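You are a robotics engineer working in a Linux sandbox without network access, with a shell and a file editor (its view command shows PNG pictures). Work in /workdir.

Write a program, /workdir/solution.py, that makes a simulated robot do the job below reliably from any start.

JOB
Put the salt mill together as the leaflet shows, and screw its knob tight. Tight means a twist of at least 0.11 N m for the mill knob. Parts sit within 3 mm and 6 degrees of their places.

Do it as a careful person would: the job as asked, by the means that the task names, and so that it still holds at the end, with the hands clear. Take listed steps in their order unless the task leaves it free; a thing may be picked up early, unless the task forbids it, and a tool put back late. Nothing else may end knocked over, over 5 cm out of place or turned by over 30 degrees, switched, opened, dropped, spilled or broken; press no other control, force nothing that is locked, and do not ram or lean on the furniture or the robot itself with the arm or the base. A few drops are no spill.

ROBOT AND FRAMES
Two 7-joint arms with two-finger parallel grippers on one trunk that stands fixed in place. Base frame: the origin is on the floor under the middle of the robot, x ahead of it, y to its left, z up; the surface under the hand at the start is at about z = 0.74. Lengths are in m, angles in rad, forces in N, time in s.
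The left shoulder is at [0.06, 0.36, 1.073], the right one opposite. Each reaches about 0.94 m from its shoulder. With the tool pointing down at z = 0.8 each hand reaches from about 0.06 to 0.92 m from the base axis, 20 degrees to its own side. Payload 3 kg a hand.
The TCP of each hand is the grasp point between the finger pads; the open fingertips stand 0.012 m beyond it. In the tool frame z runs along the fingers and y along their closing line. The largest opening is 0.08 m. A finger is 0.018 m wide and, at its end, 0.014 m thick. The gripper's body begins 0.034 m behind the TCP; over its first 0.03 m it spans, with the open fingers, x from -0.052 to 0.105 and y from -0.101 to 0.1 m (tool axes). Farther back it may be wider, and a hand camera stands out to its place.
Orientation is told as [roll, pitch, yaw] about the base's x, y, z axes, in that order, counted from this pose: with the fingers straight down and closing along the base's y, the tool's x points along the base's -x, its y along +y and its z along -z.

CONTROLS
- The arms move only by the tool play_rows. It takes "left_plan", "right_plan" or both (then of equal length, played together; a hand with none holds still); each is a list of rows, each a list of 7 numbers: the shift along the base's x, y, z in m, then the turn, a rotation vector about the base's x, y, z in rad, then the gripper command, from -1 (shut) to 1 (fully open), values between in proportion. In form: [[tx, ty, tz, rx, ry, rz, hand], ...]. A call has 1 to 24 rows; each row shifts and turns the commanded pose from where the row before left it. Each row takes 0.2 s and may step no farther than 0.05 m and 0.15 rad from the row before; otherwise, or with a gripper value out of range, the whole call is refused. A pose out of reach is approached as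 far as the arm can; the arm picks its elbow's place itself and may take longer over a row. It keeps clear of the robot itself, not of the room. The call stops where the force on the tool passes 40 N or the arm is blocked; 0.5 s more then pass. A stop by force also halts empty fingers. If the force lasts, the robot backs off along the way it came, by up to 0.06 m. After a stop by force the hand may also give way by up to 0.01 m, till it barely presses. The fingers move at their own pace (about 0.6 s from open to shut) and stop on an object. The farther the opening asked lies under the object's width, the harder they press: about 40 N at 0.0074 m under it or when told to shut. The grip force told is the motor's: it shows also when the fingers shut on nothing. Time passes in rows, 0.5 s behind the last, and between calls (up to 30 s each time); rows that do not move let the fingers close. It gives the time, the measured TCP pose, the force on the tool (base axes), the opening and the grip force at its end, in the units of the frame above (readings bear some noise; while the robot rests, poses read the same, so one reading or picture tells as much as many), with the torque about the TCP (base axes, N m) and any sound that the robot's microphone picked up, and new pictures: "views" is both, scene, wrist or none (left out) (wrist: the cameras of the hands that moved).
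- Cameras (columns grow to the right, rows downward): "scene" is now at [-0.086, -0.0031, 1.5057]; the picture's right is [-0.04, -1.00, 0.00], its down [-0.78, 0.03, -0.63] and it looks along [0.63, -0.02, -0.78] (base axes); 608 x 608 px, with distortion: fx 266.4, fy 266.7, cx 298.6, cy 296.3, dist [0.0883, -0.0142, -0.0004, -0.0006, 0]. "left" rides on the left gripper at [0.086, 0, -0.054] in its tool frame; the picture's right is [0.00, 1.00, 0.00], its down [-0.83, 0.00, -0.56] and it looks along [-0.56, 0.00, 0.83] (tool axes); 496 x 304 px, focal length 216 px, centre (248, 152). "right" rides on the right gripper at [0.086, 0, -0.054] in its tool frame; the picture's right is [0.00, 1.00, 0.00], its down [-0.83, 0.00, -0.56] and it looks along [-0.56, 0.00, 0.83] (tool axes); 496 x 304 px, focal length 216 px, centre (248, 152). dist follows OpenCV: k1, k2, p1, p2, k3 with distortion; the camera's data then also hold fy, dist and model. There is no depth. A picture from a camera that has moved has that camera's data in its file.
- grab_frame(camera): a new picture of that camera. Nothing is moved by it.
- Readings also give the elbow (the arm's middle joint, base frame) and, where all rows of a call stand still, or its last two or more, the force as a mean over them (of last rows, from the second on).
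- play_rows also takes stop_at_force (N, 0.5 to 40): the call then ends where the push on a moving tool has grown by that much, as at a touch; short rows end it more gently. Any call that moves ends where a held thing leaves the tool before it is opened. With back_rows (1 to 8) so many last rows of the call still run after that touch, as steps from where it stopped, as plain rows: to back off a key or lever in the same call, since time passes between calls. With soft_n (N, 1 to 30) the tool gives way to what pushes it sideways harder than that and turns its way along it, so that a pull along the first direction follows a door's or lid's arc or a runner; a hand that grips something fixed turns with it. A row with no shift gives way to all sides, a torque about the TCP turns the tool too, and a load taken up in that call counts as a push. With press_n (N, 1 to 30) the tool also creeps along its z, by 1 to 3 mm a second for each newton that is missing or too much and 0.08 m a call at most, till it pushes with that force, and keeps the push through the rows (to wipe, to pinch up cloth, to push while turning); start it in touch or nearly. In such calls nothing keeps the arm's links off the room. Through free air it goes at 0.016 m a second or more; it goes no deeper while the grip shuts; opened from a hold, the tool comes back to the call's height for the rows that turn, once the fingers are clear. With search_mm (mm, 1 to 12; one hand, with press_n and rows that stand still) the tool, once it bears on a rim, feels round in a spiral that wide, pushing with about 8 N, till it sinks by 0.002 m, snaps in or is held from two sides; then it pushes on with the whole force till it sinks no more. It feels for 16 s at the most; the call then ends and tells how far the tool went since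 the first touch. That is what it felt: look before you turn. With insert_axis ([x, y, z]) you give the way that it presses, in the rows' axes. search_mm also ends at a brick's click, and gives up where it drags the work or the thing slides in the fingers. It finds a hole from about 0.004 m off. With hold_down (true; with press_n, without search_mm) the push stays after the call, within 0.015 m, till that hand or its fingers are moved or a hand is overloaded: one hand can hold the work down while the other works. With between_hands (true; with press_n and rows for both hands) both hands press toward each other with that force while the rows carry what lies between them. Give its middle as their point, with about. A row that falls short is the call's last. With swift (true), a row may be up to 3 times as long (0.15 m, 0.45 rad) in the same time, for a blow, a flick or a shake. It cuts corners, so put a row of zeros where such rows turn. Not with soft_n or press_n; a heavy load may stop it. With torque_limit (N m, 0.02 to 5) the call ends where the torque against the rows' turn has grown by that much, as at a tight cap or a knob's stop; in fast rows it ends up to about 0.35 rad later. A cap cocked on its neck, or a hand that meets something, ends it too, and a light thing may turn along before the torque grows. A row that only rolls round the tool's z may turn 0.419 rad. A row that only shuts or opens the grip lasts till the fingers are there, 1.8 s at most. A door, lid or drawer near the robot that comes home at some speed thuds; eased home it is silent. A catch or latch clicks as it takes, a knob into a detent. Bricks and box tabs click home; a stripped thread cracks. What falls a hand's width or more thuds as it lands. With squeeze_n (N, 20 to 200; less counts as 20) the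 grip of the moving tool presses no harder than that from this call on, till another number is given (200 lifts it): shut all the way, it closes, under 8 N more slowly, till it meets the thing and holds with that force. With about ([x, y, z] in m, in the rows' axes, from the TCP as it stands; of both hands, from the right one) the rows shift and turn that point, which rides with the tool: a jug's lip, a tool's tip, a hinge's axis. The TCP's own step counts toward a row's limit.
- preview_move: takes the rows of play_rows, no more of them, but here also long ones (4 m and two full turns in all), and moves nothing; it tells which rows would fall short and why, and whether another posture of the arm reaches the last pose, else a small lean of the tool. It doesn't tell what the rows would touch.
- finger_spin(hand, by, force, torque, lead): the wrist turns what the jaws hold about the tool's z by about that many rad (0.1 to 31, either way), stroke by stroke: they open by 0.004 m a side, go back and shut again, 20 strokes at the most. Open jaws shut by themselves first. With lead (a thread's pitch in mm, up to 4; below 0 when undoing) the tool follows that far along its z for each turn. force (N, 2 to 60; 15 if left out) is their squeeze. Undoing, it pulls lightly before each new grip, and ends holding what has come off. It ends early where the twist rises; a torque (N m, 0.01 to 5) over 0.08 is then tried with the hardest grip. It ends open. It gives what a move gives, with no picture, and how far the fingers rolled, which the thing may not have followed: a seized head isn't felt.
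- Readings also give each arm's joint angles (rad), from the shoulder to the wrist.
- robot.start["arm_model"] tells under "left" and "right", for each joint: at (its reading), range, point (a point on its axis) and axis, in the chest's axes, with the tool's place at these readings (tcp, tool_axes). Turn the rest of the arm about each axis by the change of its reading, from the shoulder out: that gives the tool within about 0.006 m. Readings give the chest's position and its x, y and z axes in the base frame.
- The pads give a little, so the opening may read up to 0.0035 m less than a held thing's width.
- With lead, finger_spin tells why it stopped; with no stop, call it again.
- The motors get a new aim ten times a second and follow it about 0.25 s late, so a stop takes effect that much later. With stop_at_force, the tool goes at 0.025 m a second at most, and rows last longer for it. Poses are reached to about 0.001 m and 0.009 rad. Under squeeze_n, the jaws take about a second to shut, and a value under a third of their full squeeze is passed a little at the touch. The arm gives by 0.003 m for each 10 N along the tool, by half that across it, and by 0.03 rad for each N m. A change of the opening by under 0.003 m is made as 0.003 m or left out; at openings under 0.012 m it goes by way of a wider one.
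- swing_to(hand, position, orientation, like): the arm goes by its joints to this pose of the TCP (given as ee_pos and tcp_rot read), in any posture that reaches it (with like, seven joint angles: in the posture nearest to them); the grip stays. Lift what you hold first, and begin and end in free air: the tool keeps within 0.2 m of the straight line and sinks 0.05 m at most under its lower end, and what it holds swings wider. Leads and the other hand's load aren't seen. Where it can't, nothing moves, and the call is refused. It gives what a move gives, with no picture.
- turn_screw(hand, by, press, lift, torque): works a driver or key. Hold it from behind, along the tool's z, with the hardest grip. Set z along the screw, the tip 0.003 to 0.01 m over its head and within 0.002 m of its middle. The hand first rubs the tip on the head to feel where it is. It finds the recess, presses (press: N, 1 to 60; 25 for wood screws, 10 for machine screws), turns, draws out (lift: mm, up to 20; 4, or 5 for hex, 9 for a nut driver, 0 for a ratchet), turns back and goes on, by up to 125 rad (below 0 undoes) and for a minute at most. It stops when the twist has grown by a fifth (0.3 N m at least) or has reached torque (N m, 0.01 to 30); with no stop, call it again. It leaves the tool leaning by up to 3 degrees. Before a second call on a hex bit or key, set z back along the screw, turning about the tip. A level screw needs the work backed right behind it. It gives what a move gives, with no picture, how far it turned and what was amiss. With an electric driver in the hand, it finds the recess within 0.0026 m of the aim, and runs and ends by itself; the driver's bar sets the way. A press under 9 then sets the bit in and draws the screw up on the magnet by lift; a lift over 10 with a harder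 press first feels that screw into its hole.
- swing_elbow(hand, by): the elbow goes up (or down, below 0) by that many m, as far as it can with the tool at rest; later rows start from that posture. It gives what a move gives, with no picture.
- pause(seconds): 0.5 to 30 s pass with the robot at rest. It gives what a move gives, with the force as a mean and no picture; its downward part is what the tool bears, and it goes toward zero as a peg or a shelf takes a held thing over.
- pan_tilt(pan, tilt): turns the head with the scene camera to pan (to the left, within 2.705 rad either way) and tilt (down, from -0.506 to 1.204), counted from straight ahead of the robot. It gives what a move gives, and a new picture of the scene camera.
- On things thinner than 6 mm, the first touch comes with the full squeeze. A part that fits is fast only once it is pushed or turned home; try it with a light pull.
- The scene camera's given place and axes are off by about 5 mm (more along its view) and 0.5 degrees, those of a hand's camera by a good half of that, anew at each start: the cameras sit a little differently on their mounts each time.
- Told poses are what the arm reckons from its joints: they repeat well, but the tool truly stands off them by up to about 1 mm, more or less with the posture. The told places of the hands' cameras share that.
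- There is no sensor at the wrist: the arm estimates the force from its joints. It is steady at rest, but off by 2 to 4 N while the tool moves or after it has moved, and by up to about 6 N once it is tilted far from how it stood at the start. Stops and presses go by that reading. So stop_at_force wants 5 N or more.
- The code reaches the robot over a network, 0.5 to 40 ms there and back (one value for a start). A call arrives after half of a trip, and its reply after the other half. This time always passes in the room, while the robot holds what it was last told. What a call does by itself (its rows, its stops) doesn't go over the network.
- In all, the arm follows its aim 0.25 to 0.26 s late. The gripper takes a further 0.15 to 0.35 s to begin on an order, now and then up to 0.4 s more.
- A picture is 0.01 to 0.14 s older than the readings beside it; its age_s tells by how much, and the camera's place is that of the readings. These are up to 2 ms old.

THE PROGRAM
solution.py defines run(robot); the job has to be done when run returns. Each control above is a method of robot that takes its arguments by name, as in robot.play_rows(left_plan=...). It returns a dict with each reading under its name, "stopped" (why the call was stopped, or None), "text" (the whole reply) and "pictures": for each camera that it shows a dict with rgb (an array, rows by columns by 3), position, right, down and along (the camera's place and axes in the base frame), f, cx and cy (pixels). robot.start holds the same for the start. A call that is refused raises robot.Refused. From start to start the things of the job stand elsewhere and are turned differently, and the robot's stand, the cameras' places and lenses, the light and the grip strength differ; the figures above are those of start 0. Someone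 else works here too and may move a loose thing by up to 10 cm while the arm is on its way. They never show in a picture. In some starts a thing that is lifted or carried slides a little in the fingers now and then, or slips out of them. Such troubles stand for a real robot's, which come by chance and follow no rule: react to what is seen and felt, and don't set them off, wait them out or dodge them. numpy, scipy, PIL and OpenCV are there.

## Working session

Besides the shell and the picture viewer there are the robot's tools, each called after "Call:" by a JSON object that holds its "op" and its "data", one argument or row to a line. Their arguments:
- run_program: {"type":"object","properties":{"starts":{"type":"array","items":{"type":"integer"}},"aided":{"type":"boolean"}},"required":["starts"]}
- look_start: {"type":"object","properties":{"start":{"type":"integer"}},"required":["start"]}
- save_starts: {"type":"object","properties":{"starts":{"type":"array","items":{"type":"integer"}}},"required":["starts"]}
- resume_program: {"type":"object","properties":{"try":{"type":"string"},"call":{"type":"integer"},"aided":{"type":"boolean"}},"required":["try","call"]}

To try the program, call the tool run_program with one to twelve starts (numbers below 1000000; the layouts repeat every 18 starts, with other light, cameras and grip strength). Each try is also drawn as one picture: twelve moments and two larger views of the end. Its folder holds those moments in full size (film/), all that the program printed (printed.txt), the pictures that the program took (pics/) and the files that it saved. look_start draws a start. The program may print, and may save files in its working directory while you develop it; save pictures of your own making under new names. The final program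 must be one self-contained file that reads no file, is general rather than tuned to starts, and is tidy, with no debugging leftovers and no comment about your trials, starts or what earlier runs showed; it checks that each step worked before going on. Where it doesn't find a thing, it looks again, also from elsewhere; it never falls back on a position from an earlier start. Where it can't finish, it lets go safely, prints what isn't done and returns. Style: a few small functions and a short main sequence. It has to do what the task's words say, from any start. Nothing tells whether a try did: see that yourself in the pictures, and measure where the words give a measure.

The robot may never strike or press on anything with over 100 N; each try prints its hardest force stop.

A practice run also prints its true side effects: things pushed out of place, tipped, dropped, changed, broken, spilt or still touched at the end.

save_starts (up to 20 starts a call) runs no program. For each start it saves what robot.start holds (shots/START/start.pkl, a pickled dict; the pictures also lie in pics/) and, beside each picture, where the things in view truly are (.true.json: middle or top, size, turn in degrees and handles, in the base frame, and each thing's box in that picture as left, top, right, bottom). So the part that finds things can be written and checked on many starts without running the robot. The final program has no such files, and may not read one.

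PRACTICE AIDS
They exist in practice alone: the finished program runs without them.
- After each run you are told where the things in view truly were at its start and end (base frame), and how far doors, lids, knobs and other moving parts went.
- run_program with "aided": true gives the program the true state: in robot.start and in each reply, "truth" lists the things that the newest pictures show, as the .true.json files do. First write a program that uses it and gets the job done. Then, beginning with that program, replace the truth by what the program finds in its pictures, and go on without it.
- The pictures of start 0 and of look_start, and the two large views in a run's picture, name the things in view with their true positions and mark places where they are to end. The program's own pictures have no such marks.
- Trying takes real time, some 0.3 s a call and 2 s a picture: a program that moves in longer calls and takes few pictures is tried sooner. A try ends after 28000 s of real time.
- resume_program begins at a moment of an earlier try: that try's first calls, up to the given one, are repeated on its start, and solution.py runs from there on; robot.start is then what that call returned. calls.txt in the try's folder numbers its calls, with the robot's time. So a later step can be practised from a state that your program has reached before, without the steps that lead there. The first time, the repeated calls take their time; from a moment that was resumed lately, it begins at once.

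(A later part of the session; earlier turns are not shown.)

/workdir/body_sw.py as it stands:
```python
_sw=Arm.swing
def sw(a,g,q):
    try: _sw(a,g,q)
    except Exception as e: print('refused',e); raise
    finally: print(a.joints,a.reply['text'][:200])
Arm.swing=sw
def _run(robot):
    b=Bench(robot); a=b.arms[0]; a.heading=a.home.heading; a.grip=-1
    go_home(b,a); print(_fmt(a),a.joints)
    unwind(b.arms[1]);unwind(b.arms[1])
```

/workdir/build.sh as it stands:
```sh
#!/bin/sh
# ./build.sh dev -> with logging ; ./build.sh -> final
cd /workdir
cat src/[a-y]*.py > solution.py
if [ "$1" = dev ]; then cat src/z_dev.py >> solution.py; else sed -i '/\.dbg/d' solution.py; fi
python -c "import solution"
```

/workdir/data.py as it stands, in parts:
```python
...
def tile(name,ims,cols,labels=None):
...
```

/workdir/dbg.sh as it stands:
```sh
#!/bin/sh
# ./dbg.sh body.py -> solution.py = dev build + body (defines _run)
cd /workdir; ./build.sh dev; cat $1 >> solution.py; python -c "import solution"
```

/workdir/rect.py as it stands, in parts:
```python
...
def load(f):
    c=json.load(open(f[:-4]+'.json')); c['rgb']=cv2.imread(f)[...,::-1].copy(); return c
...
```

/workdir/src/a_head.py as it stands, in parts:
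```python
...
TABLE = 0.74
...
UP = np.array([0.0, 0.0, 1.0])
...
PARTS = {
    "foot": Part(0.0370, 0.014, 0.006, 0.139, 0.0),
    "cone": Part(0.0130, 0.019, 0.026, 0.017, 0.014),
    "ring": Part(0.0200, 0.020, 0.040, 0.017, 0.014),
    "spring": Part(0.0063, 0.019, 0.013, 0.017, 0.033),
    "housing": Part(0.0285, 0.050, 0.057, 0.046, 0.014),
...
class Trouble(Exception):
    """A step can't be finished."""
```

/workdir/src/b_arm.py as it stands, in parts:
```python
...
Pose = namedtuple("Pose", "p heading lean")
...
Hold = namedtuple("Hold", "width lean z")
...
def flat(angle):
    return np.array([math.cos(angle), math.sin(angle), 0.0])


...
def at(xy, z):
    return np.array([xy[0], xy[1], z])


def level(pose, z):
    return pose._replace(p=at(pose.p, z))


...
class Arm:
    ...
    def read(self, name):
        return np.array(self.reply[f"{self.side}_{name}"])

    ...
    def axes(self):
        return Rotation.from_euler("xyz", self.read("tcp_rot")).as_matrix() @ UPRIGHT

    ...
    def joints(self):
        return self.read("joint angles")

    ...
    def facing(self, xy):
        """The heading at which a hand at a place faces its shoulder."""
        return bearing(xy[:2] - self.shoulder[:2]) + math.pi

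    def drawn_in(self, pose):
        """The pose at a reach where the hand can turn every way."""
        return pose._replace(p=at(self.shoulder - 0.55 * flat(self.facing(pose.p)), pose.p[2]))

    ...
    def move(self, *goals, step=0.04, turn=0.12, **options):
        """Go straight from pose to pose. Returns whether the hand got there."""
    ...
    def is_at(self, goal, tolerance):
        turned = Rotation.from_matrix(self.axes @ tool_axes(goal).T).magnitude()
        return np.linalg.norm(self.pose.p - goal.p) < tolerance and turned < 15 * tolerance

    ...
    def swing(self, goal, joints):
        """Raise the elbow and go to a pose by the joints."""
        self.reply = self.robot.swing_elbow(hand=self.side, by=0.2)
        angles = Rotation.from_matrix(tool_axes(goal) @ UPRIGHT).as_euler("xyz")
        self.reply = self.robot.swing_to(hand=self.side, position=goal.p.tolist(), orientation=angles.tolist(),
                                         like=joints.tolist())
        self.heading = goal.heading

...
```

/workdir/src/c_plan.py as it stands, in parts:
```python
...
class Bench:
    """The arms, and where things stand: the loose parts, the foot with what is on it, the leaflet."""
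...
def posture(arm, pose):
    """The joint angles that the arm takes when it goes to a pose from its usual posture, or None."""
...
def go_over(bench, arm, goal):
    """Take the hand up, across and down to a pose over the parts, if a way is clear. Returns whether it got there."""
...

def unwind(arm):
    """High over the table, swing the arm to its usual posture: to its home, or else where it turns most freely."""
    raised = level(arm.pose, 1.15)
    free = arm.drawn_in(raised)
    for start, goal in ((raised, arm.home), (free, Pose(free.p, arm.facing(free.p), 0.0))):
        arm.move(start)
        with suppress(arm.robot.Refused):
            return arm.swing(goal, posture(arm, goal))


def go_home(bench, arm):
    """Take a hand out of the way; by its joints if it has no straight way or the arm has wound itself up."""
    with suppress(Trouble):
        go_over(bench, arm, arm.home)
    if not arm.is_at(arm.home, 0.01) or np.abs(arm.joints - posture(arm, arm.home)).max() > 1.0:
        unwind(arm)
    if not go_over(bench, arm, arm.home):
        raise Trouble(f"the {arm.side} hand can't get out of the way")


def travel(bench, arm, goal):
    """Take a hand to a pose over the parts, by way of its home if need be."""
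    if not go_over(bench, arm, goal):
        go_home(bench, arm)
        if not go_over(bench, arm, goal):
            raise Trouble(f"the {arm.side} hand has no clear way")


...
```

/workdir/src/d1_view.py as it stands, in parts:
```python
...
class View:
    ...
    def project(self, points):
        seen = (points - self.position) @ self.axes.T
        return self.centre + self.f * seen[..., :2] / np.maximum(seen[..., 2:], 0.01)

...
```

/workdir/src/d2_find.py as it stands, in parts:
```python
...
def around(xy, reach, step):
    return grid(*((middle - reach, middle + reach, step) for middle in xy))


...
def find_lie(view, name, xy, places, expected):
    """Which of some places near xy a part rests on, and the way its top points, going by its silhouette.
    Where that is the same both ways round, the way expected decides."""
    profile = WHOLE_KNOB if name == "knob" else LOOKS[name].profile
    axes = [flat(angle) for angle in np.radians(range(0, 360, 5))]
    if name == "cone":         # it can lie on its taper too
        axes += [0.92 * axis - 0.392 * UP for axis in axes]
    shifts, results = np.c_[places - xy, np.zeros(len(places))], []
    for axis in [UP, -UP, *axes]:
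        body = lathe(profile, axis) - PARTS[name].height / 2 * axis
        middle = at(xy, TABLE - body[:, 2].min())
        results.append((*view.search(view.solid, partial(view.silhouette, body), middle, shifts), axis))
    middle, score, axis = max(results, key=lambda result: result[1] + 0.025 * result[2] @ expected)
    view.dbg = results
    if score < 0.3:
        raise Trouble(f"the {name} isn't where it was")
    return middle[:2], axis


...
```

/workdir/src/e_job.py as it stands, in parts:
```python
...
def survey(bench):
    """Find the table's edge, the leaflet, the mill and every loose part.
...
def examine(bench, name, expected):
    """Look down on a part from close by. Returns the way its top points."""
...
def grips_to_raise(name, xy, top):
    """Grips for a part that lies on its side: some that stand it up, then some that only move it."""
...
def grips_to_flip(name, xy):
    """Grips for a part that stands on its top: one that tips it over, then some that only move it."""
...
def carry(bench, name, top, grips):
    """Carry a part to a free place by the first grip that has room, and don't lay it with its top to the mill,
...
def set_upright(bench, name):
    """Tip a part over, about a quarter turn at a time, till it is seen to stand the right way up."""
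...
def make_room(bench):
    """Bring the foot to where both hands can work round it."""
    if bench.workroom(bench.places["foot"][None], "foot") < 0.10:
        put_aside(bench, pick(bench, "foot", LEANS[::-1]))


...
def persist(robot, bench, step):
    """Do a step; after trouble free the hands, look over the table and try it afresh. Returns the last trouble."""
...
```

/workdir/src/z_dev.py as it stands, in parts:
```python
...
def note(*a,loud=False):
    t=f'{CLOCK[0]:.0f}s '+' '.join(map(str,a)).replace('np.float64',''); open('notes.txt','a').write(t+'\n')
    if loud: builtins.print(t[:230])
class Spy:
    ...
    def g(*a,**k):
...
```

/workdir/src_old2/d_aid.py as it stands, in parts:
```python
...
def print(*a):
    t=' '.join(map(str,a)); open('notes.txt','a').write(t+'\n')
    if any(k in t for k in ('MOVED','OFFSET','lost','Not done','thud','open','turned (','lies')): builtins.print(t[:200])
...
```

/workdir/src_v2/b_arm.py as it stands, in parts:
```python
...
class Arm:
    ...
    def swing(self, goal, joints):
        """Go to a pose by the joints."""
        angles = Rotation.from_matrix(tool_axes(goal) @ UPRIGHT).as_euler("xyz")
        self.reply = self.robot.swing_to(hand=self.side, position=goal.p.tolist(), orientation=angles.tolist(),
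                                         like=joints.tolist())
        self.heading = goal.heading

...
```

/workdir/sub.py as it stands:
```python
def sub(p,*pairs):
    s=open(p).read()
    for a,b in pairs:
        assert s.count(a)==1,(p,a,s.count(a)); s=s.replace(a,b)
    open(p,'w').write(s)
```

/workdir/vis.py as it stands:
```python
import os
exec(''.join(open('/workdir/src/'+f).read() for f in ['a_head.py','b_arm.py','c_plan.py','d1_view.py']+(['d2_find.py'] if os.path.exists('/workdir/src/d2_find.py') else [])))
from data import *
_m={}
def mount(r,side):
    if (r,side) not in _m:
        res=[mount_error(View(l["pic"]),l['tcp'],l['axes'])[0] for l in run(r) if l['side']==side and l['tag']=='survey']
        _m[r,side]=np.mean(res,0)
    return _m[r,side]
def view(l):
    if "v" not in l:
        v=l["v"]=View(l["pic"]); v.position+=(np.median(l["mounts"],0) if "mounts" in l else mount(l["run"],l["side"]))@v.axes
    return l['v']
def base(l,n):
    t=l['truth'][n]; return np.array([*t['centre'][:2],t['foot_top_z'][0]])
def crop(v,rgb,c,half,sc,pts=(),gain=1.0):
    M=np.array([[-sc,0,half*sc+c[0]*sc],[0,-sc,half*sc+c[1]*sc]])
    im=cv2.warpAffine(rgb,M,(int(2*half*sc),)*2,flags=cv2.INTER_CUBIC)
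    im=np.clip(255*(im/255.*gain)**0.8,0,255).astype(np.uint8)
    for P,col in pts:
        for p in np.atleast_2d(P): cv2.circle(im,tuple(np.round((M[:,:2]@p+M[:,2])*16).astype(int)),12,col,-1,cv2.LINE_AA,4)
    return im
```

Call:
{"op": "resume_program", "data": {
  "try": "039_start116",
  "call": 779,
  "aided": true
}}

```text
start 116: the program ran to its end; ended at 1166 s after 13 calls; force stops 0; side effects: mill knob is still touched; picture: runs/044_start116/film.png
truly, at the start (base frame, m): mill foot middle [0.551, -0.178, 0.821], turned -143.0 degrees; grinding cone middle [0.662, -0.039, 0.749], turned -16.0 degrees; grinding ring middle [0.691, -0.103, 0.75], turned -37.0 degrees; mill spring middle [0.668, 0.188, 0.749], turned 59.0 degrees; mill housing middle [0.702, -0.421, 0.765], turned -5.0 degrees; clear barrel middle [0.59, 0.071, 0.77], turned 167.0 degrees; barrel plate middle [0.709, -0.222, 0.747], turned 106.0 degrees; mill head middle [0.523, -0.042, 0.753], turned 50.0 degrees; mill knob middle [0.573, -0.327, 0.749], turned -16.0 degrees; salt mill leaflet middle [0.909, -0.126, 0.873], turned -96.0 degrees
truly, at the end (base frame, m): mill foot middle [0.399, 0.057, 0.821], turned -131.0 degrees; mill housing middle [0.399, 0.057, 0.779], turned 6.0 degrees; clear barrel middle [0.399, 0.057, 0.827], turned 164.0 degrees; barrel plate middle [0.399, 0.056, 0.858], turned -170.0 degrees; mill head middle [0.399, 0.056, 0.879], turned -5.0 degrees; mill knob middle [0.335, 0.625, 1.095], turned 114.0 degrees
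refused it found no way there; nothing moved
[ 2.009  0.616 -2.843  2.428  0.178  1.311 -0.237] clock: 1154.0
left_ee_pos: [0.33, 0.6196, 1.1502]
left_tcp_rot: [0.0, -0.002, 0.695]
left_ft_force: [-0.8, -2.6, -0.5]
left_ft_torque: [0.46, -0.21, -0.05]
left_width: 0.0236
left_gripper_force: 25.3

refused it found no way there; nothing moved
[ 1.534  0.059 -2.32   1.911  0.045  1.267 -0.105] clock: 1157.1
left_ee_pos: [0.4564, 0.741, 1.1502]
left_tcp_rot: [0.0, -0.003, 0.695]
left_ft_force: [1.0, -1.9, 1.5]
left_ft_torque: [0.31, -0.02, -0.12]
left_width: 0.0236
left_gripper_force: 25.0
l
left ([0.33   0.6199 1.1   ] h220 l0) w0.0236 [ 1.676  0.688 -2.539  2.522  0.389  1.241 -0.408]
[-0.648 -0.565 -0.106  2.543 -0.063  1.161 -0.009] clock: 1163.3
left_ee_pos: [0.3303, 0.621, 1.1001]
left_tcp_rot: [0.0, 0.004, 0.702]
left_ft_force: [0.2, -2.2, -0.7]
left_ft_torque: [0.32, 0.04, -0.09]
left_width: 0.0236
left_gripper_force: 25.6
le
[-0.642 -0.567 -0.112  2.543 -0.065  1.161 -0.009] clock: 1165.9
left_ee_pos: [0.3303, 0.6211, 1.1001]
left_tcp_rot: [0.0, 0.004, 0.702]
left_ft_force: [0.0, -2.0, 0.0]
left_ft_torque: [0.25, -0.03, -0.14]
left_width: 0.0236
left_gripper_force: 25.3
l
end 0 pictures {'knob': (1.077, 45)}
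```

```bash
cd /workdir && python - <<'EOF'
from sub import sub
sub('src/b_arm.py',
('''        """Raise the elbow and go to a pose by the joints."""
        self.reply = self.robot.swing_elbow(hand=self.side, by=0.2)
''','''        """Go to a pose by the joints."""
'''))
sub('src/c_plan.py',
('''    raised = level(arm.pose, 1.15)
    free = arm.drawn_in(raised)
    for start, goal in ((raised, arm.home), (free, Pose(free.p, arm.facing(free.p), 0.0))):
''','''    ahead = Pose(at(arm.shoulder + 0.55 * flat(0), 1.15), math.pi, 0.0)
    for start, goal in ((level(arm.pose, 1.15), arm.home), (ahead, ahead)):
'''))
EOF
./dbg.sh body_sw.py
```

```text
(no output)
```

Call:
{"op": "resume_program", "data": {
  "try": "039_start116",
  "call": 779,
  "aided": true
}}

```text
start 116: the program ran to its end; ended at 1163 s after 9 calls; force stops 0; side effects: mill knob is still touched; picture: runs/045_start116/film.png
truly, at the start (base frame, m): mill foot middle [0.551, -0.178, 0.821], turned -143.0 degrees; grinding cone middle [0.662, -0.039, 0.749], turned -16.0 degrees; grinding ring middle [0.691, -0.103, 0.75], turned -37.0 degrees; mill spring middle [0.668, 0.188, 0.749], turned 59.0 degrees; mill housing middle [0.702, -0.421, 0.765], turned -5.0 degrees; clear barrel middle [0.59, 0.071, 0.77], turned 167.0 degrees; barrel plate middle [0.709, -0.222, 0.747], turned 106.0 degrees; mill head middle [0.523, -0.042, 0.753], turned 50.0 degrees; mill knob middle [0.573, -0.327, 0.749], turned -16.0 degrees; salt mill leaflet middle [0.909, -0.126, 0.873], turned -96.0 degrees
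truly, at the end (base frame, m): mill foot middle [0.399, 0.057, 0.821], turned -131.0 degrees; mill housing middle [0.399, 0.057, 0.779], turned 6.0 degrees; clear barrel middle [0.399, 0.057, 0.827], turned 164.0 degrees; barrel plate middle [0.399, 0.056, 0.858], turned -170.0 degrees; mill head middle [0.399, 0.056, 0.879], turned -5.0 degrees; mill knob middle [0.334, 0.624, 1.095], turned 114.0 degrees
refused it found no way there; nothing moved
[ 1.477  0.803 -2.454  2.403  0.48   1.429 -0.525] clock: 1152.6
left_ee_pos: [0.33, 0.6195, 1.1507]
left_tcp_rot: [0.0, -0.002, 0.695]
left_ft_force: [0.3, -2.9, -0.4]
left_ft_torque: [0.28, 0.02, -0.06]
left_width: 0.0236
left_gripper_force: 25.6
le
refused it found no way there; nothing moved
[ 1.473  0.578 -1.756  1.871  0.574  1.422 -0.417] clock: 1155.1
left_ee_pos: [0.6108, 0.3599, 1.1491]
left_tcp_rot: [-0.002, 0.004, -0.001]
left_ft_force: [-0.1, -1.6, 1.2]
left_ft_torque: [0.23, -0.13, -0.02]
left_width: 0.0236
left_gripper_force: 2
left ([0.3291 0.6205 1.1005] h220 l-0) w0.0236 [ 1.475  0.796 -2.389  2.512  0.527  1.309 -0.532]
[-0.646 -0.564 -0.106  2.541 -0.065  1.161 -0.009] clock: 1160.9
left_ee_pos: [0.3288, 0.6203, 1.1003]
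left_tcp_rot: [0.002, -0.002, 0.703]
left_ft_force: [-0.7, -2.3, 1.5]
left_ft_torque: [0.31, -0.09, 0.0]
left_width: 0.0236
left_gripper_force: 24.9
[-0.641 -0.564 -0.112  2.541 -0.066  1.162 -0.007] clock: 1162.7
left_ee_pos: [0.3287, 0.6205, 1.1003]
left_tcp_rot: [0.002, -0.002, 0.703]
left_ft_force: [0.1, -1.8, -0.5]
left_ft_torque: [0.3, -0.02, -0.01]
left_width: 0.0236
left_gripper_force: 25.
end 0 pictures {'knob': (1.077, 45)}
```

```bash
cd /workdir && python - <<'EOF'
s=open('src/c_plan.py').read()
a=s.index('def unwind'); b=s.index('def travel')
s=s[:a]+'''def go_home(bench, arm):
    """Take a hand out of the way; by its joints if it has no straight way or the arm has wound itself up."""
    usual = posture(arm, arm.home)
    with suppress(Trouble):
        go_over(bench, arm, arm.home)
    if not arm.is_at(arm.home, 0.01):
        arm.move(level(arm.pose, 1.15))
    if not arm.is_at(arm.home, 0.01) or np.abs(arm.joints - usual).max() > 1.0:
        with suppress(arm.robot.Refused):
            arm.swing(arm.home, usual)
    if not go_over(bench, arm, arm.home):
        raise Trouble(f"the {arm.side} hand can't get out of the way")


'''+s[b:]
open('src/c_plan.py','w').write(s)
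EOF
cat > body_head.py <<'EOF'
def _run(robot):
    bench=Bench(robot); survey(bench); make_room(bench)
    def step(bench,name):
        bench.current=name
        if name in TODO:
            TODO.remove(name); top=examine(bench,name,UP); xy=bench.places[name]; g=grips_to_flip(name,xy)
            if name=='head': g[0]=g[0]._replace(hold=Hold(PARTS[name].width,math.radians(75),TABLE+.043))
            top=carry(bench,name,top,g)
            if name=='knob':
                top=examine(bench,name,top)
                if abs(top[2])<1: carry(bench,name,-top,grips_to_raise(name,bench.places[name],-top))
            note('--- tipped',name,loud=True)
        set_upright(bench,name)
    for n in ('head','knob','head'):
        TODO=[n]; note('=== result',persist(robot,bench,partial(step,name=n)),loud=True)
EOF
./dbg.sh body_head.py
```

```text
(no output)
```

Call:
{"op": "run_program", "data": {
  "starts": [117,113,111],
  "aided": true
}}

```text
start 117: the program ran to its end; ended at 625 s after 343 calls; force stops 0; side effects: none; picture: runs/046_start117/film.png
truly, at the start (base frame, m): mill foot middle [0.418, 0.052, 0.821], turned 39.0 degrees; grinding cone middle [0.67, 0.201, 0.749], turned -147.0 degrees; grinding ring middle [0.536, 0.023, 0.75], turned 23.0 degrees; mill spring middle [0.62, -0.138, 0.749], turned -168.0 degrees; mill housing middle [0.656, -0.425, 0.765], turned -132.0 degrees; clear barrel middle [0.563, -0.071, 0.77], turned 90.0 degrees; barrel plate middle [0.712, -0.312, 0.747], turned 131.0 degrees; mill head middle [0.657, -0.057, 0.753], turned 119.0 degrees; mill knob middle [0.536, -0.316, 0.749], turned 10.0 degrees; salt mill leaflet middle [0.899, -0.061, 0.873], turned -86.0 degrees
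truly, at the end (base frame, m): mill foot middle [0.381, 0.0, 0.821], turned 39.0 degrees; mill housing middle [0.656, -0.425, 0.765], turned -132.0 degrees; clear barrel middle [0.563, -0.071, 0.77], turned 90.0 degrees; barrel plate middle [0.712, -0.312, 0.747], turned 131.0 degrees; mill head middle [0.538, 0.331, 0.753], turned 108.0 degrees
82s misses head [0.0009 0.0037]
82s [7] examine head [0. 0. 1.] truth ([0.657, -0.057, 0.753], 0, 119.0)
124s --- tipped head
152s [10] TROUBLE in [('set_upright', 'head'), ('examine', 'head'), ('is_upside_down', 'head')] Trouble("it isn't made out which way up the head is")
208s misses head [0.0043 0.0005]
208s [16] examine head [-0. -0. -1.] truth None
263s [17] examine head [ 0.57 -0.82  0.  ] truth ([0.443, -0.213, 0.767], 90, 37.0)
318s misses head [0.0002 0.0025]
318s [19] examine head [0. 0. 1.] truth ([0.439, -0.209, 0.753], 0, -76.0)
318s === result None
325s [20] examine knob [0. 0. 1.] truth ([0.536, -0.316, 0.749], 0, 10.0)
376s [22] examine knob [0.87 0.5  0.  ] truth ([0.568, -0.289, 0.749], 180, -26.0)
416s --- tipped knob
424s [23] examine knob [-0.26  0.97  0.  ] truth ([0.559, -0.295, 0.752], 90, -173.0)
469s [24] examine knob [0. 0. 1.] truth ([0.518, 0.181, 0.749], 0, -178.0)
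469s === result None
489s misses head [0.0007 0.0027]
489s [26] examine head [0. 0. 1.] truth ([0.439, -0.209, 0.753], 0, -76.0)
533s --- tipped head
544s misses head [0.0045 0.0014]
544s [28] examine head [-0. -0. -1.] truth ([0.546, 0.336, 0.753], 180, -142.0)
583s [29] examine head [0.09 1.   0.  ] truth ([0.541, 0.334, 0.767], 90, 176.0)
625s misses head [0.0007 0.0034]
625s [31] examine head [0. 0. 1.] truth ([0.538, 0.331, 0.753], 0, 108.0)
625s === result None
end 32 pictures {'cone': (0.74, 0), 'spring': (0.74, 0)}

start 113: the program ran to its end; ended at 834 s after 444 calls; force stops 0; side effects: none; picture: runs/046_start113/film.png
truly, at the start (base frame, m): mill foot middle [0.697, -0.2, 0.821], turned -94.0 degrees; grinding cone middle [0.739, 0.313, 0.749], turned -64.0 degrees; grinding ring middle [0.47, -0.219, 0.75], turned -25.0 degrees; mill spring middle [0.57, -0.125, 0.749], turned -1.0 degrees; mill housing middle [0.719, -0.324, 0.765], turned -122.0 degrees; clear barrel middle [0.728, -0.083, 0.77], turned 121.0 degrees; barrel plate middle [0.87, -0.44, 0.747], turned -173.0 degrees; mill head middle [0.733, 0.119, 0.753], turned 3.0 degrees; mill knob middle [0.622, -0.269, 0.749], turned 15.0 degrees; salt mill leaflet middle [0.896, -0.12, 0.873], turned -88.0 degrees
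truly, at the end (base frame, m): mill foot middle [0.46, 0.0, 0.821], turned -67.0 degrees; grinding cone middle [0.739, 0.313, 0.749], turned -64.0 degrees; grinding ring middle [0.47, -0.219, 0.75], turned -25.0 degrees; clear barrel middle [0.728, -0.083, 0.77], turned 121.0 degrees; mill head middle [0.541, 0.211, 0.753], turned -9.0 degrees
81s misses head [0.0007 0.0037]
81s [7] examine head [0. 0. 1.] truth ([0.733, 0.119, 0.753], 0, 3.0)
116s --- tipped head
134s misses head [0.0051 0.0015]
134s [10] examine head [-0. -0. -1.] truth None
174s [11] examine head [ 0.71 -0.71  0.  ] truth ([0.546, 0.218, 0.767], 90, -138.0)
236s misses head [0.0038 0.0015]
236s [13] examine head [-0. -0. -1.] truth ([0.361, -0.329, 0.753], 180, 93.0)
279s [14] examine head [-0.71  0.71  0.  ] truth ([0.537, 0.213, 0.767], 90, -137.0)
341s misses head [0.0008 0.0015]
341s [16] examine head [0. 0. 1.] truth ([0.54, 0.21, 0.753], 0, -8.0)
341s === result None
351s [17] examine knob [0. 0. 1.] truth ([0.622, -0.269, 0.749], 0, 15.0)
402s [19] examine knob [0.5  0.87 0.  ] truth ([0.609, -0.215, 0.749], 180, -27.0)
435s --- tipped knob
441s [20] examine knob [ 0.64 -0.77  0.  ] truth ([0.605, -0.241, 0.752], 90, 43.0)
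485s [21] examine knob [0. 0. 1.] truth ([0.6, -0.24, 0.749], 0, 167.0)
485s === result None
507s misses head [0.0008 0.0026]
507s [23] examine head [0. 0. 1.] truth ([0.54, 0.21, 0.753], 0, -8.0)
542s --- tipped head
561s misses head [0.0052 0.0018]
561s [26] examine head [-0. -0. -1.] truth ([0.559, 0.225, 0.753], 180, 109.0)
602s [27] examine head [ 0.71 -0.71  0.  ] truth ([0.531, 0.207, 0.767], 90, -137.0)
616s     play_rows ['right hand out of reach, approached as far as the arm can: row 2 (row 2: joint 1 at its end (1 is at the shoulder); short by 0.022 m and 0.087 rad)']
616s [27] TROUBLE in [('set_upright', 'head'), ('carry', 'head')] Trouble('the right hand is stopped on its way')
617s     play_rows ['right hand out of reach, approached as far as the arm can: row 1 (row 1: joint 1 at its end (1 is at the shoulder); short by 0.02 m and 0.0 rad)']
668s [32] examine head [ 0.71 -0.71  0.  ] truth ([0.531, 0.207, 0.767], 90, -137.0)
728s misses head [0.0034 0.0013]
728s [34] examine head [-0. -0. -1.] truth ([0.36, -0.331, 0.753], 180, 89.0)
773s [35] examine head [-0.71  0.71  0.  ] truth ([0.537, 0.213, 0.767], 90, -137.0)
834s misses head [0.0008 0.0018]
834s [37] examine head [0. 0. 1.] truth ([0.541, 0.211, 0.753], 0, -9.0)
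834s === result None
end 38 pictures {'cone': (0.74, 0), 'spring': (0.74, 0)}

start 111: the program ran to its end; ended at 829 s after 466 calls; force stops 0; side effects: none; picture: runs/046_start111/film.png
truly, at the start (base frame, m): mill foot middle [0.617, -0.142, 0.821], turned 7.0 degrees; grinding cone middle [0.593, 0.157, 0.749], turned 98.0 degrees; grinding ring middle [0.695, -0.056, 0.75], turned -69.0 degrees; mill spring middle [0.749, -0.149, 0.749], turned -148.0 degrees; mill housing middle [0.442, -0.038, 0.765], turned -135.0 degrees; clear barrel middle [0.618, 0.071, 0.77], turned 111.0 degrees; barrel plate middle [0.676, -0.388, 0.747], turned -57.0 degrees; mill head middle [0.578, 0.311, 0.753], turned -31.0 degrees; mill knob middle [0.563, -0.037, 0.749], turned 42.0 degrees; salt mill leaflet middle [0.918, -0.132, 0.873], turned -87.0 degrees
truly, at the end (base frame, m): mill foot middle [0.441, 0.121, 0.821], turned 2.0 degrees; grinding cone middle [0.593, 0.157, 0.749], turned 98.0 degrees; grinding ring middle [0.695, -0.056, 0.75], turned -69.0 degrees; mill housing middle [0.442, -0.038, 0.765], turned -135.0 degrees; clear barrel middle [0.618, 0.071, 0.77], turned 111.0 degrees; barrel plate middle [0.676, -0.388, 0.747], turned -57.0 degrees; mill head middle [0.56, 0.299, 0.753], turned -134.0 degrees; mill knob middle [0.399, 0.33, 0.749], turned 94.0 degrees
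83s misses head [0.     0.0036]
83s [7] examine head [0. 0. 1.] truth ([0.578, 0.311, 0.753], 0, -31.0)
120s --- tipped head
139s misses head [0.0044 0.0012]
139s [10] examine head [-0. -0. -1.] truth None
180s [11] examine head [-0.82  0.57  0.  ] truth ([0.557, 0.304, 0.767], 90, -126.0)
232s misses head [0.0015 0.0026]
232s [13] examine head [0. 0. 1.] truth ([0.56, 0.298, 0.753], 0, -42.0)
232s === result None
240s [14] examine knob [0.42 0.91 0.  ] truth ([0.563, -0.037, 0.749], 0, 42.0)
289s [15] examine knob [-0.57 -0.82  0.  ] truth ([0.536, -0.184, 0.752], 90, -40.0)
330s --- tipped knob
335s [16] examine knob [0. 0. 1.] truth ([0.399, 0.33, 0.749], 0, 94.0)
335s === result None
349s misses head [0.0004 0.0037]
349s [18] examine head [0. 0. 1.] truth ([0.56, 0.298, 0.753], 0, -42.0)
384s --- tipped head
402s misses head [0.0042 0.0009]
402s [21] examine head [-0. -0. -1.] truth ([0.563, 0.314, 0.753], 180, 174.0)
443s [22] examine head [ 0.77 -0.64  0.  ] truth ([0.557, 0.303, 0.767], 90, -127.0)
483s misses head [0.0046 0.0014]
483s [24] examine head [-0. -0. -1.] truth None
518s [25] examine head [-0.82  0.57  0.  ] truth ([0.557, 0.302, 0.767], 90, -127.0)
531s     play_rows ['left hand out of reach, approached as far as the arm can: row 5 (row 5: joint 6, 7 at its end (1 is at the shoulder); short by 0.02 m and 0.0 rad)']
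532s     play_rows ['left hand out of reach, approached as far as the arm can: row 3 (row 3: joint 6 at its end (1 is at the shoulder); short by 0.004 m and 0.0 rad)']
532s [25] TROUBLE in [('set_upright', 'head'), ('carry', 'head')] Trouble('the fingers meet something on the way down to the head')
651s [36] examine head [ 0.77 -0.64  0.  ] truth ([0.557, 0.302, 0.767], 90, -127.0)
694s misses head [0.0038 0.0011]
694s [38] examine head [-0. -0. -1.] truth None
743s misses head [0.0039 0.0011]
743s [41] examine head [-0. -0. -1.] truth None
780s [42] examine head [-0.82  0.57  0.  ] truth ([0.558, 0.304, 0.767], 90, 54.0)
829s misses head [0.0017 0.0043]
829s [44] examine head [0. 0. 1.] truth ([0.56, 0.299, 0.753], 0, -134.0)
829s === result None
end 45 pictures {'cone': (0.74, 0), 'spring': (0.74, 0)}
```

```bash
cd /workdir && cat data.py; cat > t_lie2.py <<'EOF'
from vis import *
import sys,glob
name=sys.argv[1]; ims=[];lab=[]
for f in sorted(glob.glob('runs/0[3-9]*/log.pkl')):
    try: L=pickle.load(open(f,'rb'))
    except Exception: continue
    for i,l in enumerate(L):
        if l['tag']=='examine' and l['name']==name and name in l.get('seen',[]):
            if l['pic']['rgb'].ndim<3: l['pic']['rgb']=cv2.imdecode(l['pic']['rgb'],1)
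            t=l['truth'][name]; v=view(l); xy=np.array(t['centre'][:2])
            if math.dist(xy,l['tcp'][:2])>0.013: continue
            p,ax=find_lie(v,name,xy,around(xy,0.008,0.0013),UP)
            s=[r[1] for r in v.dbg]
            tag=f"{f[5:8]}_{f.split('start')[1].split('/')[0]}:{i}"
            print(tag,'tilt',t['tilt'],'lean',round(l['lean'],1),'up %.2f down %.2f side %.2f'%(s[0],s[1],max(s[2:])),ax.round(1))
            c=np.array(t['centre']); half=max(PARTS[name].radius*1.5,.02)*v.f/((c-v.position)@v.axes[2])
            ims.append(crop(v,l['pic']['rgb'],v.project(c),half,100/half,[],1.3)); lab.append(f"{tag} t{t['tilt']}")
tile('/tmp/a.png',ims,6,lab)
EOF
python t_lie2.py knob
```

```text
import pickle,glob,numpy as np,cv2,re
_c={}
def run(r):
    if r not in _c:
        _c[r]=pickle.load(open(f'runs/{r}/log.pkl','rb'))
        for l in _c[r]:
            if l['pic']['rgb'].ndim<3: l['pic']['rgb']=cv2.imdecode(l['pic']['rgb'],1)
    return _c[r]
RUNS=[p.split('/')[1] for p in sorted(glob.glob('runs/*/log.pkl')) if int(p.split('/')[1][:3])>=15]
def entries(tag=None,name=None,runs=None):
    for r in runs or RUNS:
        for i,l in enumerate(run(r)):
            if (tag is None or l['tag'] in ([tag] if isinstance(tag,str) else tag)) and (name is None or l['name'] in ([name] if isinstance(name,str) else name)):
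                l['id']=f"{r[:3]}_{r.split('start')[1]}:{i}"; l['run']=r
                yield l
def tile(name,ims,cols,labels=None):
    H=max(i.shape[0] for i in ims);W=max(i.shape[1] for i in ims); out=[]
    for k,i in enumerate(ims):
        if i.ndim==2: i=cv2.cvtColor(i,cv2.COLOR_GRAY2RGB)
        i=cv2.copyMakeBorder(np.ascontiguousarray(i),0,H-i.shape[0]+2,0,W-i.shape[1]+2,0)
        if labels: cv2.putText(i,str(labels[k]),(2,11),0,0.4,(255,255,0),1)
        out.append(i)
    while len(out)%cols: out.append(np.zeros_like(out[0]))
    cv2.imwrite(name,np.vstack([np.hstack(out[i:i+cols]) for i in range(0,len(out),cols)])[...,::-1])
039_116:78 tilt 0 lean 0.8 up 0.73 down 0.69 side 0.62 [0. 0. 1.]
039_116:79 tilt 90 lean 0.8 up 0.40 down 0.40 side 0.70 [0.9 0.5 0. ]
039_116:80 tilt 0 lean 0.8 up 0.64 down 0.60 side 0.60 [0. 0. 1.]
039_118:73 tilt 0 lean 0.8 up 0.65 down 0.60 side 0.55 [0. 0. 1.]
039_118:75 tilt 180 lean 0.8 up 0.58 down 0.54 side 0.57 [0. 0. 1.]
039_118:80 tilt 0 lean 0.8 up 0.63 down 0.62 side 0.56 [0. 0. 1.]
039_118:87 tilt 180 lean 0.8 up 0.57 down 0.56 side 0.60 [0. 0. 1.]
046_111:14 tilt 0 lean 0.8 up 0.61 down 0.56 side 0.64 [0. 0. 1.]
046_111:15 tilt 90 lean 0.8 up 0.44 down 0.44 side 0.63 [-0.6 -0.8  0. ]
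046_111:16 tilt 0 lean 0.8 up 0.77 down 0.70 side 0.61 [0. 0. 1.]
046_113:17 tilt 0 lean 0.8 up 0.82 down 0.71 side 0.66 [0. 0. 1.]
046_113:19 tilt 180 lean 0.8 up 0.52 down 0.51 side 0.60 [-0.4 -0.9  0. ]
046_113:20 tilt 90 lean 0.8 up 0.38 down 0.42 side 0.71 [ 0.7 -0.7  0. ]
046_113:21 tilt 0 lean 0.8 up 0.64 down 0.57 side 0.64 [0. 0. 1.]
046_117:20 tilt 0 lean 0.8 up 0.80 down 0.72 side 0.64 [0. 0. 1.]
046_117:22 tilt 180 lean 0.8 up 0.57 down 0.56 side 0.60 [ 0.6 -0.8  0. ]
046_117:23 tilt 90 lean 0.8 up 0.40 down 0.42 side 0.69 [-0.2  1.   0. ]
046_117:24 tilt 0 lean 0.8 up 0.65 down 0.58 side 0.62 [0. 0. 1.]
```

View /tmp/a.png

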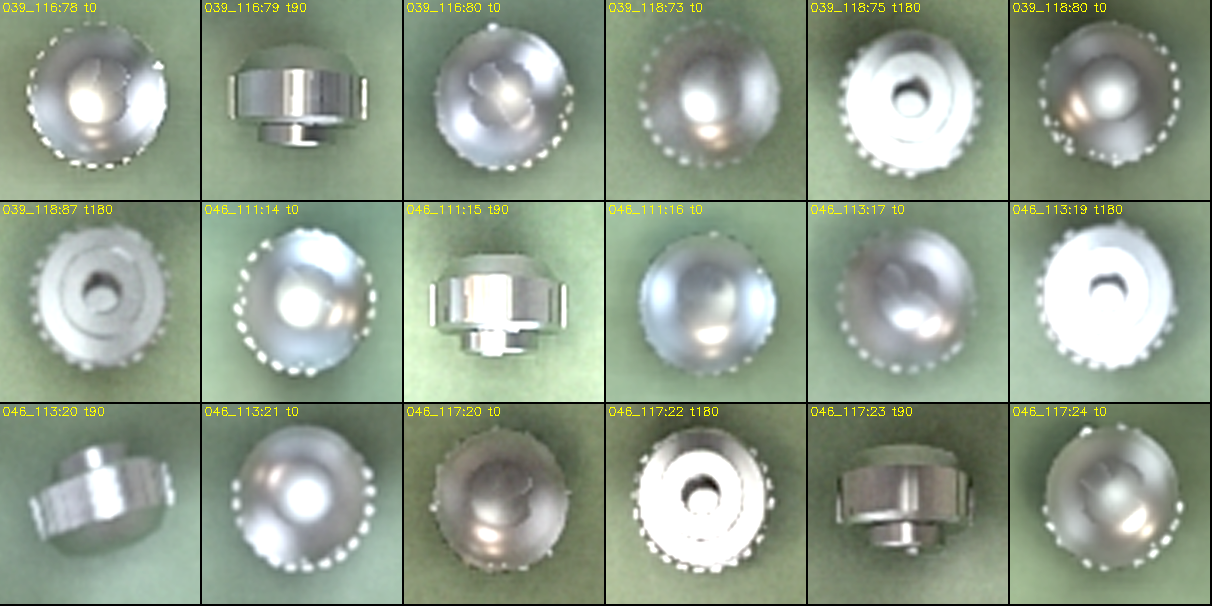

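```bash
cd /workdir && for n in cone head plate housing spring ring barrel; do echo $n; python t_lie2.py $n 2>/dev/null | awk '{m=$7>$9?$7:$9; printf "t%s:%.2f ", $3, $11-m} END {print ""}'; done; cat t_lie.py | head -30
```

```text
cone
t0:-0.17 t109:0.05 t180:-0.16 t180:-0.17 t109:0.14 t0:-0.19 t0:-0.27 t109:0.13 t180:-0.24 t109:0.22 t0:-0.21 t0:-0.19 t0:-0.21 t106:0.20 t180:-0.12 t106:0.28 t106:0.30 t0:-0.13 
head
t0:-0.52 t180:-0.16 t90:0.39 t0:-0.54 t0:-0.70 t180:-0.24 t180:-0.18 t180:-0.19 t180:-0.17 t180:-0.20 t180:-0.20 t180:-0.18 t180:-0.21 t0:-0.72 t0:-0.71 t0:-0.71 t90:0.44 t0:-0.69 t0:-0.68 t180:-0.31 t90:0.42 t90:0.44 t90:0.44 t90:0.43 t0:-0.68 t0:-0.66 t90:0.45 t180:-0.15 t90:0.46 t0:-0.53 t0:-0.67 t180:-0.15 t90:0.42 t90:0.41 t180:-0.13 t90:0.43 t0:-0.59 t0:-0.69 t90:0.39 t0:-0.71 t0:-0.69 t180:-0.22 t90:0.43 t0:-0.66 
plate
t0:-0.63 t0:-0.66 t0:-0.62 t180:-0.67 t0:-0.77 t0:-0.68 t0:-0.65 t0:-0.65 
housing
t0:-0.59 
spring

ring
t0:-0.64 t90:0.56 t0:-0.65 t90:0.61 
barrel

from vis import *
import sys,time
for l in entries(runs=[r for r in RUNS if r[:3] in sys.argv[1:]]):
    if l['tag'].startswith(('lying','inv','odd','exam')) and l['tcp'][2]<.9:
        n=l['name']; t=l['truth'][n]; c=np.array(t['centre'][:2])
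        if math.dist(c,l['tcp'][:2])>.04: continue
        v=view(l); t0=time.time()
        try: xy,ax=find_lie(v,n,c+[.005,.004],around(c,.03,.0013),0*UP)
        except Trouble: print('none'); continue
        R=v.dbg; ly=max(R[2:],key=lambda r:r[1]); opp=max([r for r in R[2:] if r[2]@ly[2]<-.5],key=lambda r:r[1]); sq=max([r for r in R[2:] if abs(r[2]@ly[2])<.6],key=lambda r:r[1])
        print(l['id'],n,l['tag'],t['tilt'],t['yaw'],'->',round(1e3*math.dist(xy,c),1),'dir',round(math.degrees(math.atan2(ax[1],ax[0]))) if abs(ax[2])<.5 else ax[2],'up %.2f inv %.2f lying %.2f opp %.2f across %.2f'%(R[0][1],R[1][1],ly[1],opp[1],sq[1]),round(time.time()-t0,1))
```

```bash
cd /workdir && python - <<'EOF'
from sub import sub
sub('src/d2_find.py',
('''    Where that is the same both ways round, the way expected decides."""''',
'''    That is much the same both ways round, so on its side the part is never taken to point against the way expected."""'''),
('''    axes = [flat(angle) for angle in np.radians(range(0, 360, 5))]
''','''    axes = [axis for axis in map(flat, np.radians(range(0, 360, 5))) if axis @ expected > -0.6]
'''),
('''    middle, score, axis = max(results, key=lambda result: result[1] + 0.025 * result[2] @ expected)
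''','''    standing = 0.12 * (name == "knob")     # makes up for its knurled rim, which blurs the outline from above
    middle, score, axis = max(results, key=lambda result: result[1] + standing * abs(result[2][2]))
'''))
EOF
./build.sh dev
```

```text
(no output)
```

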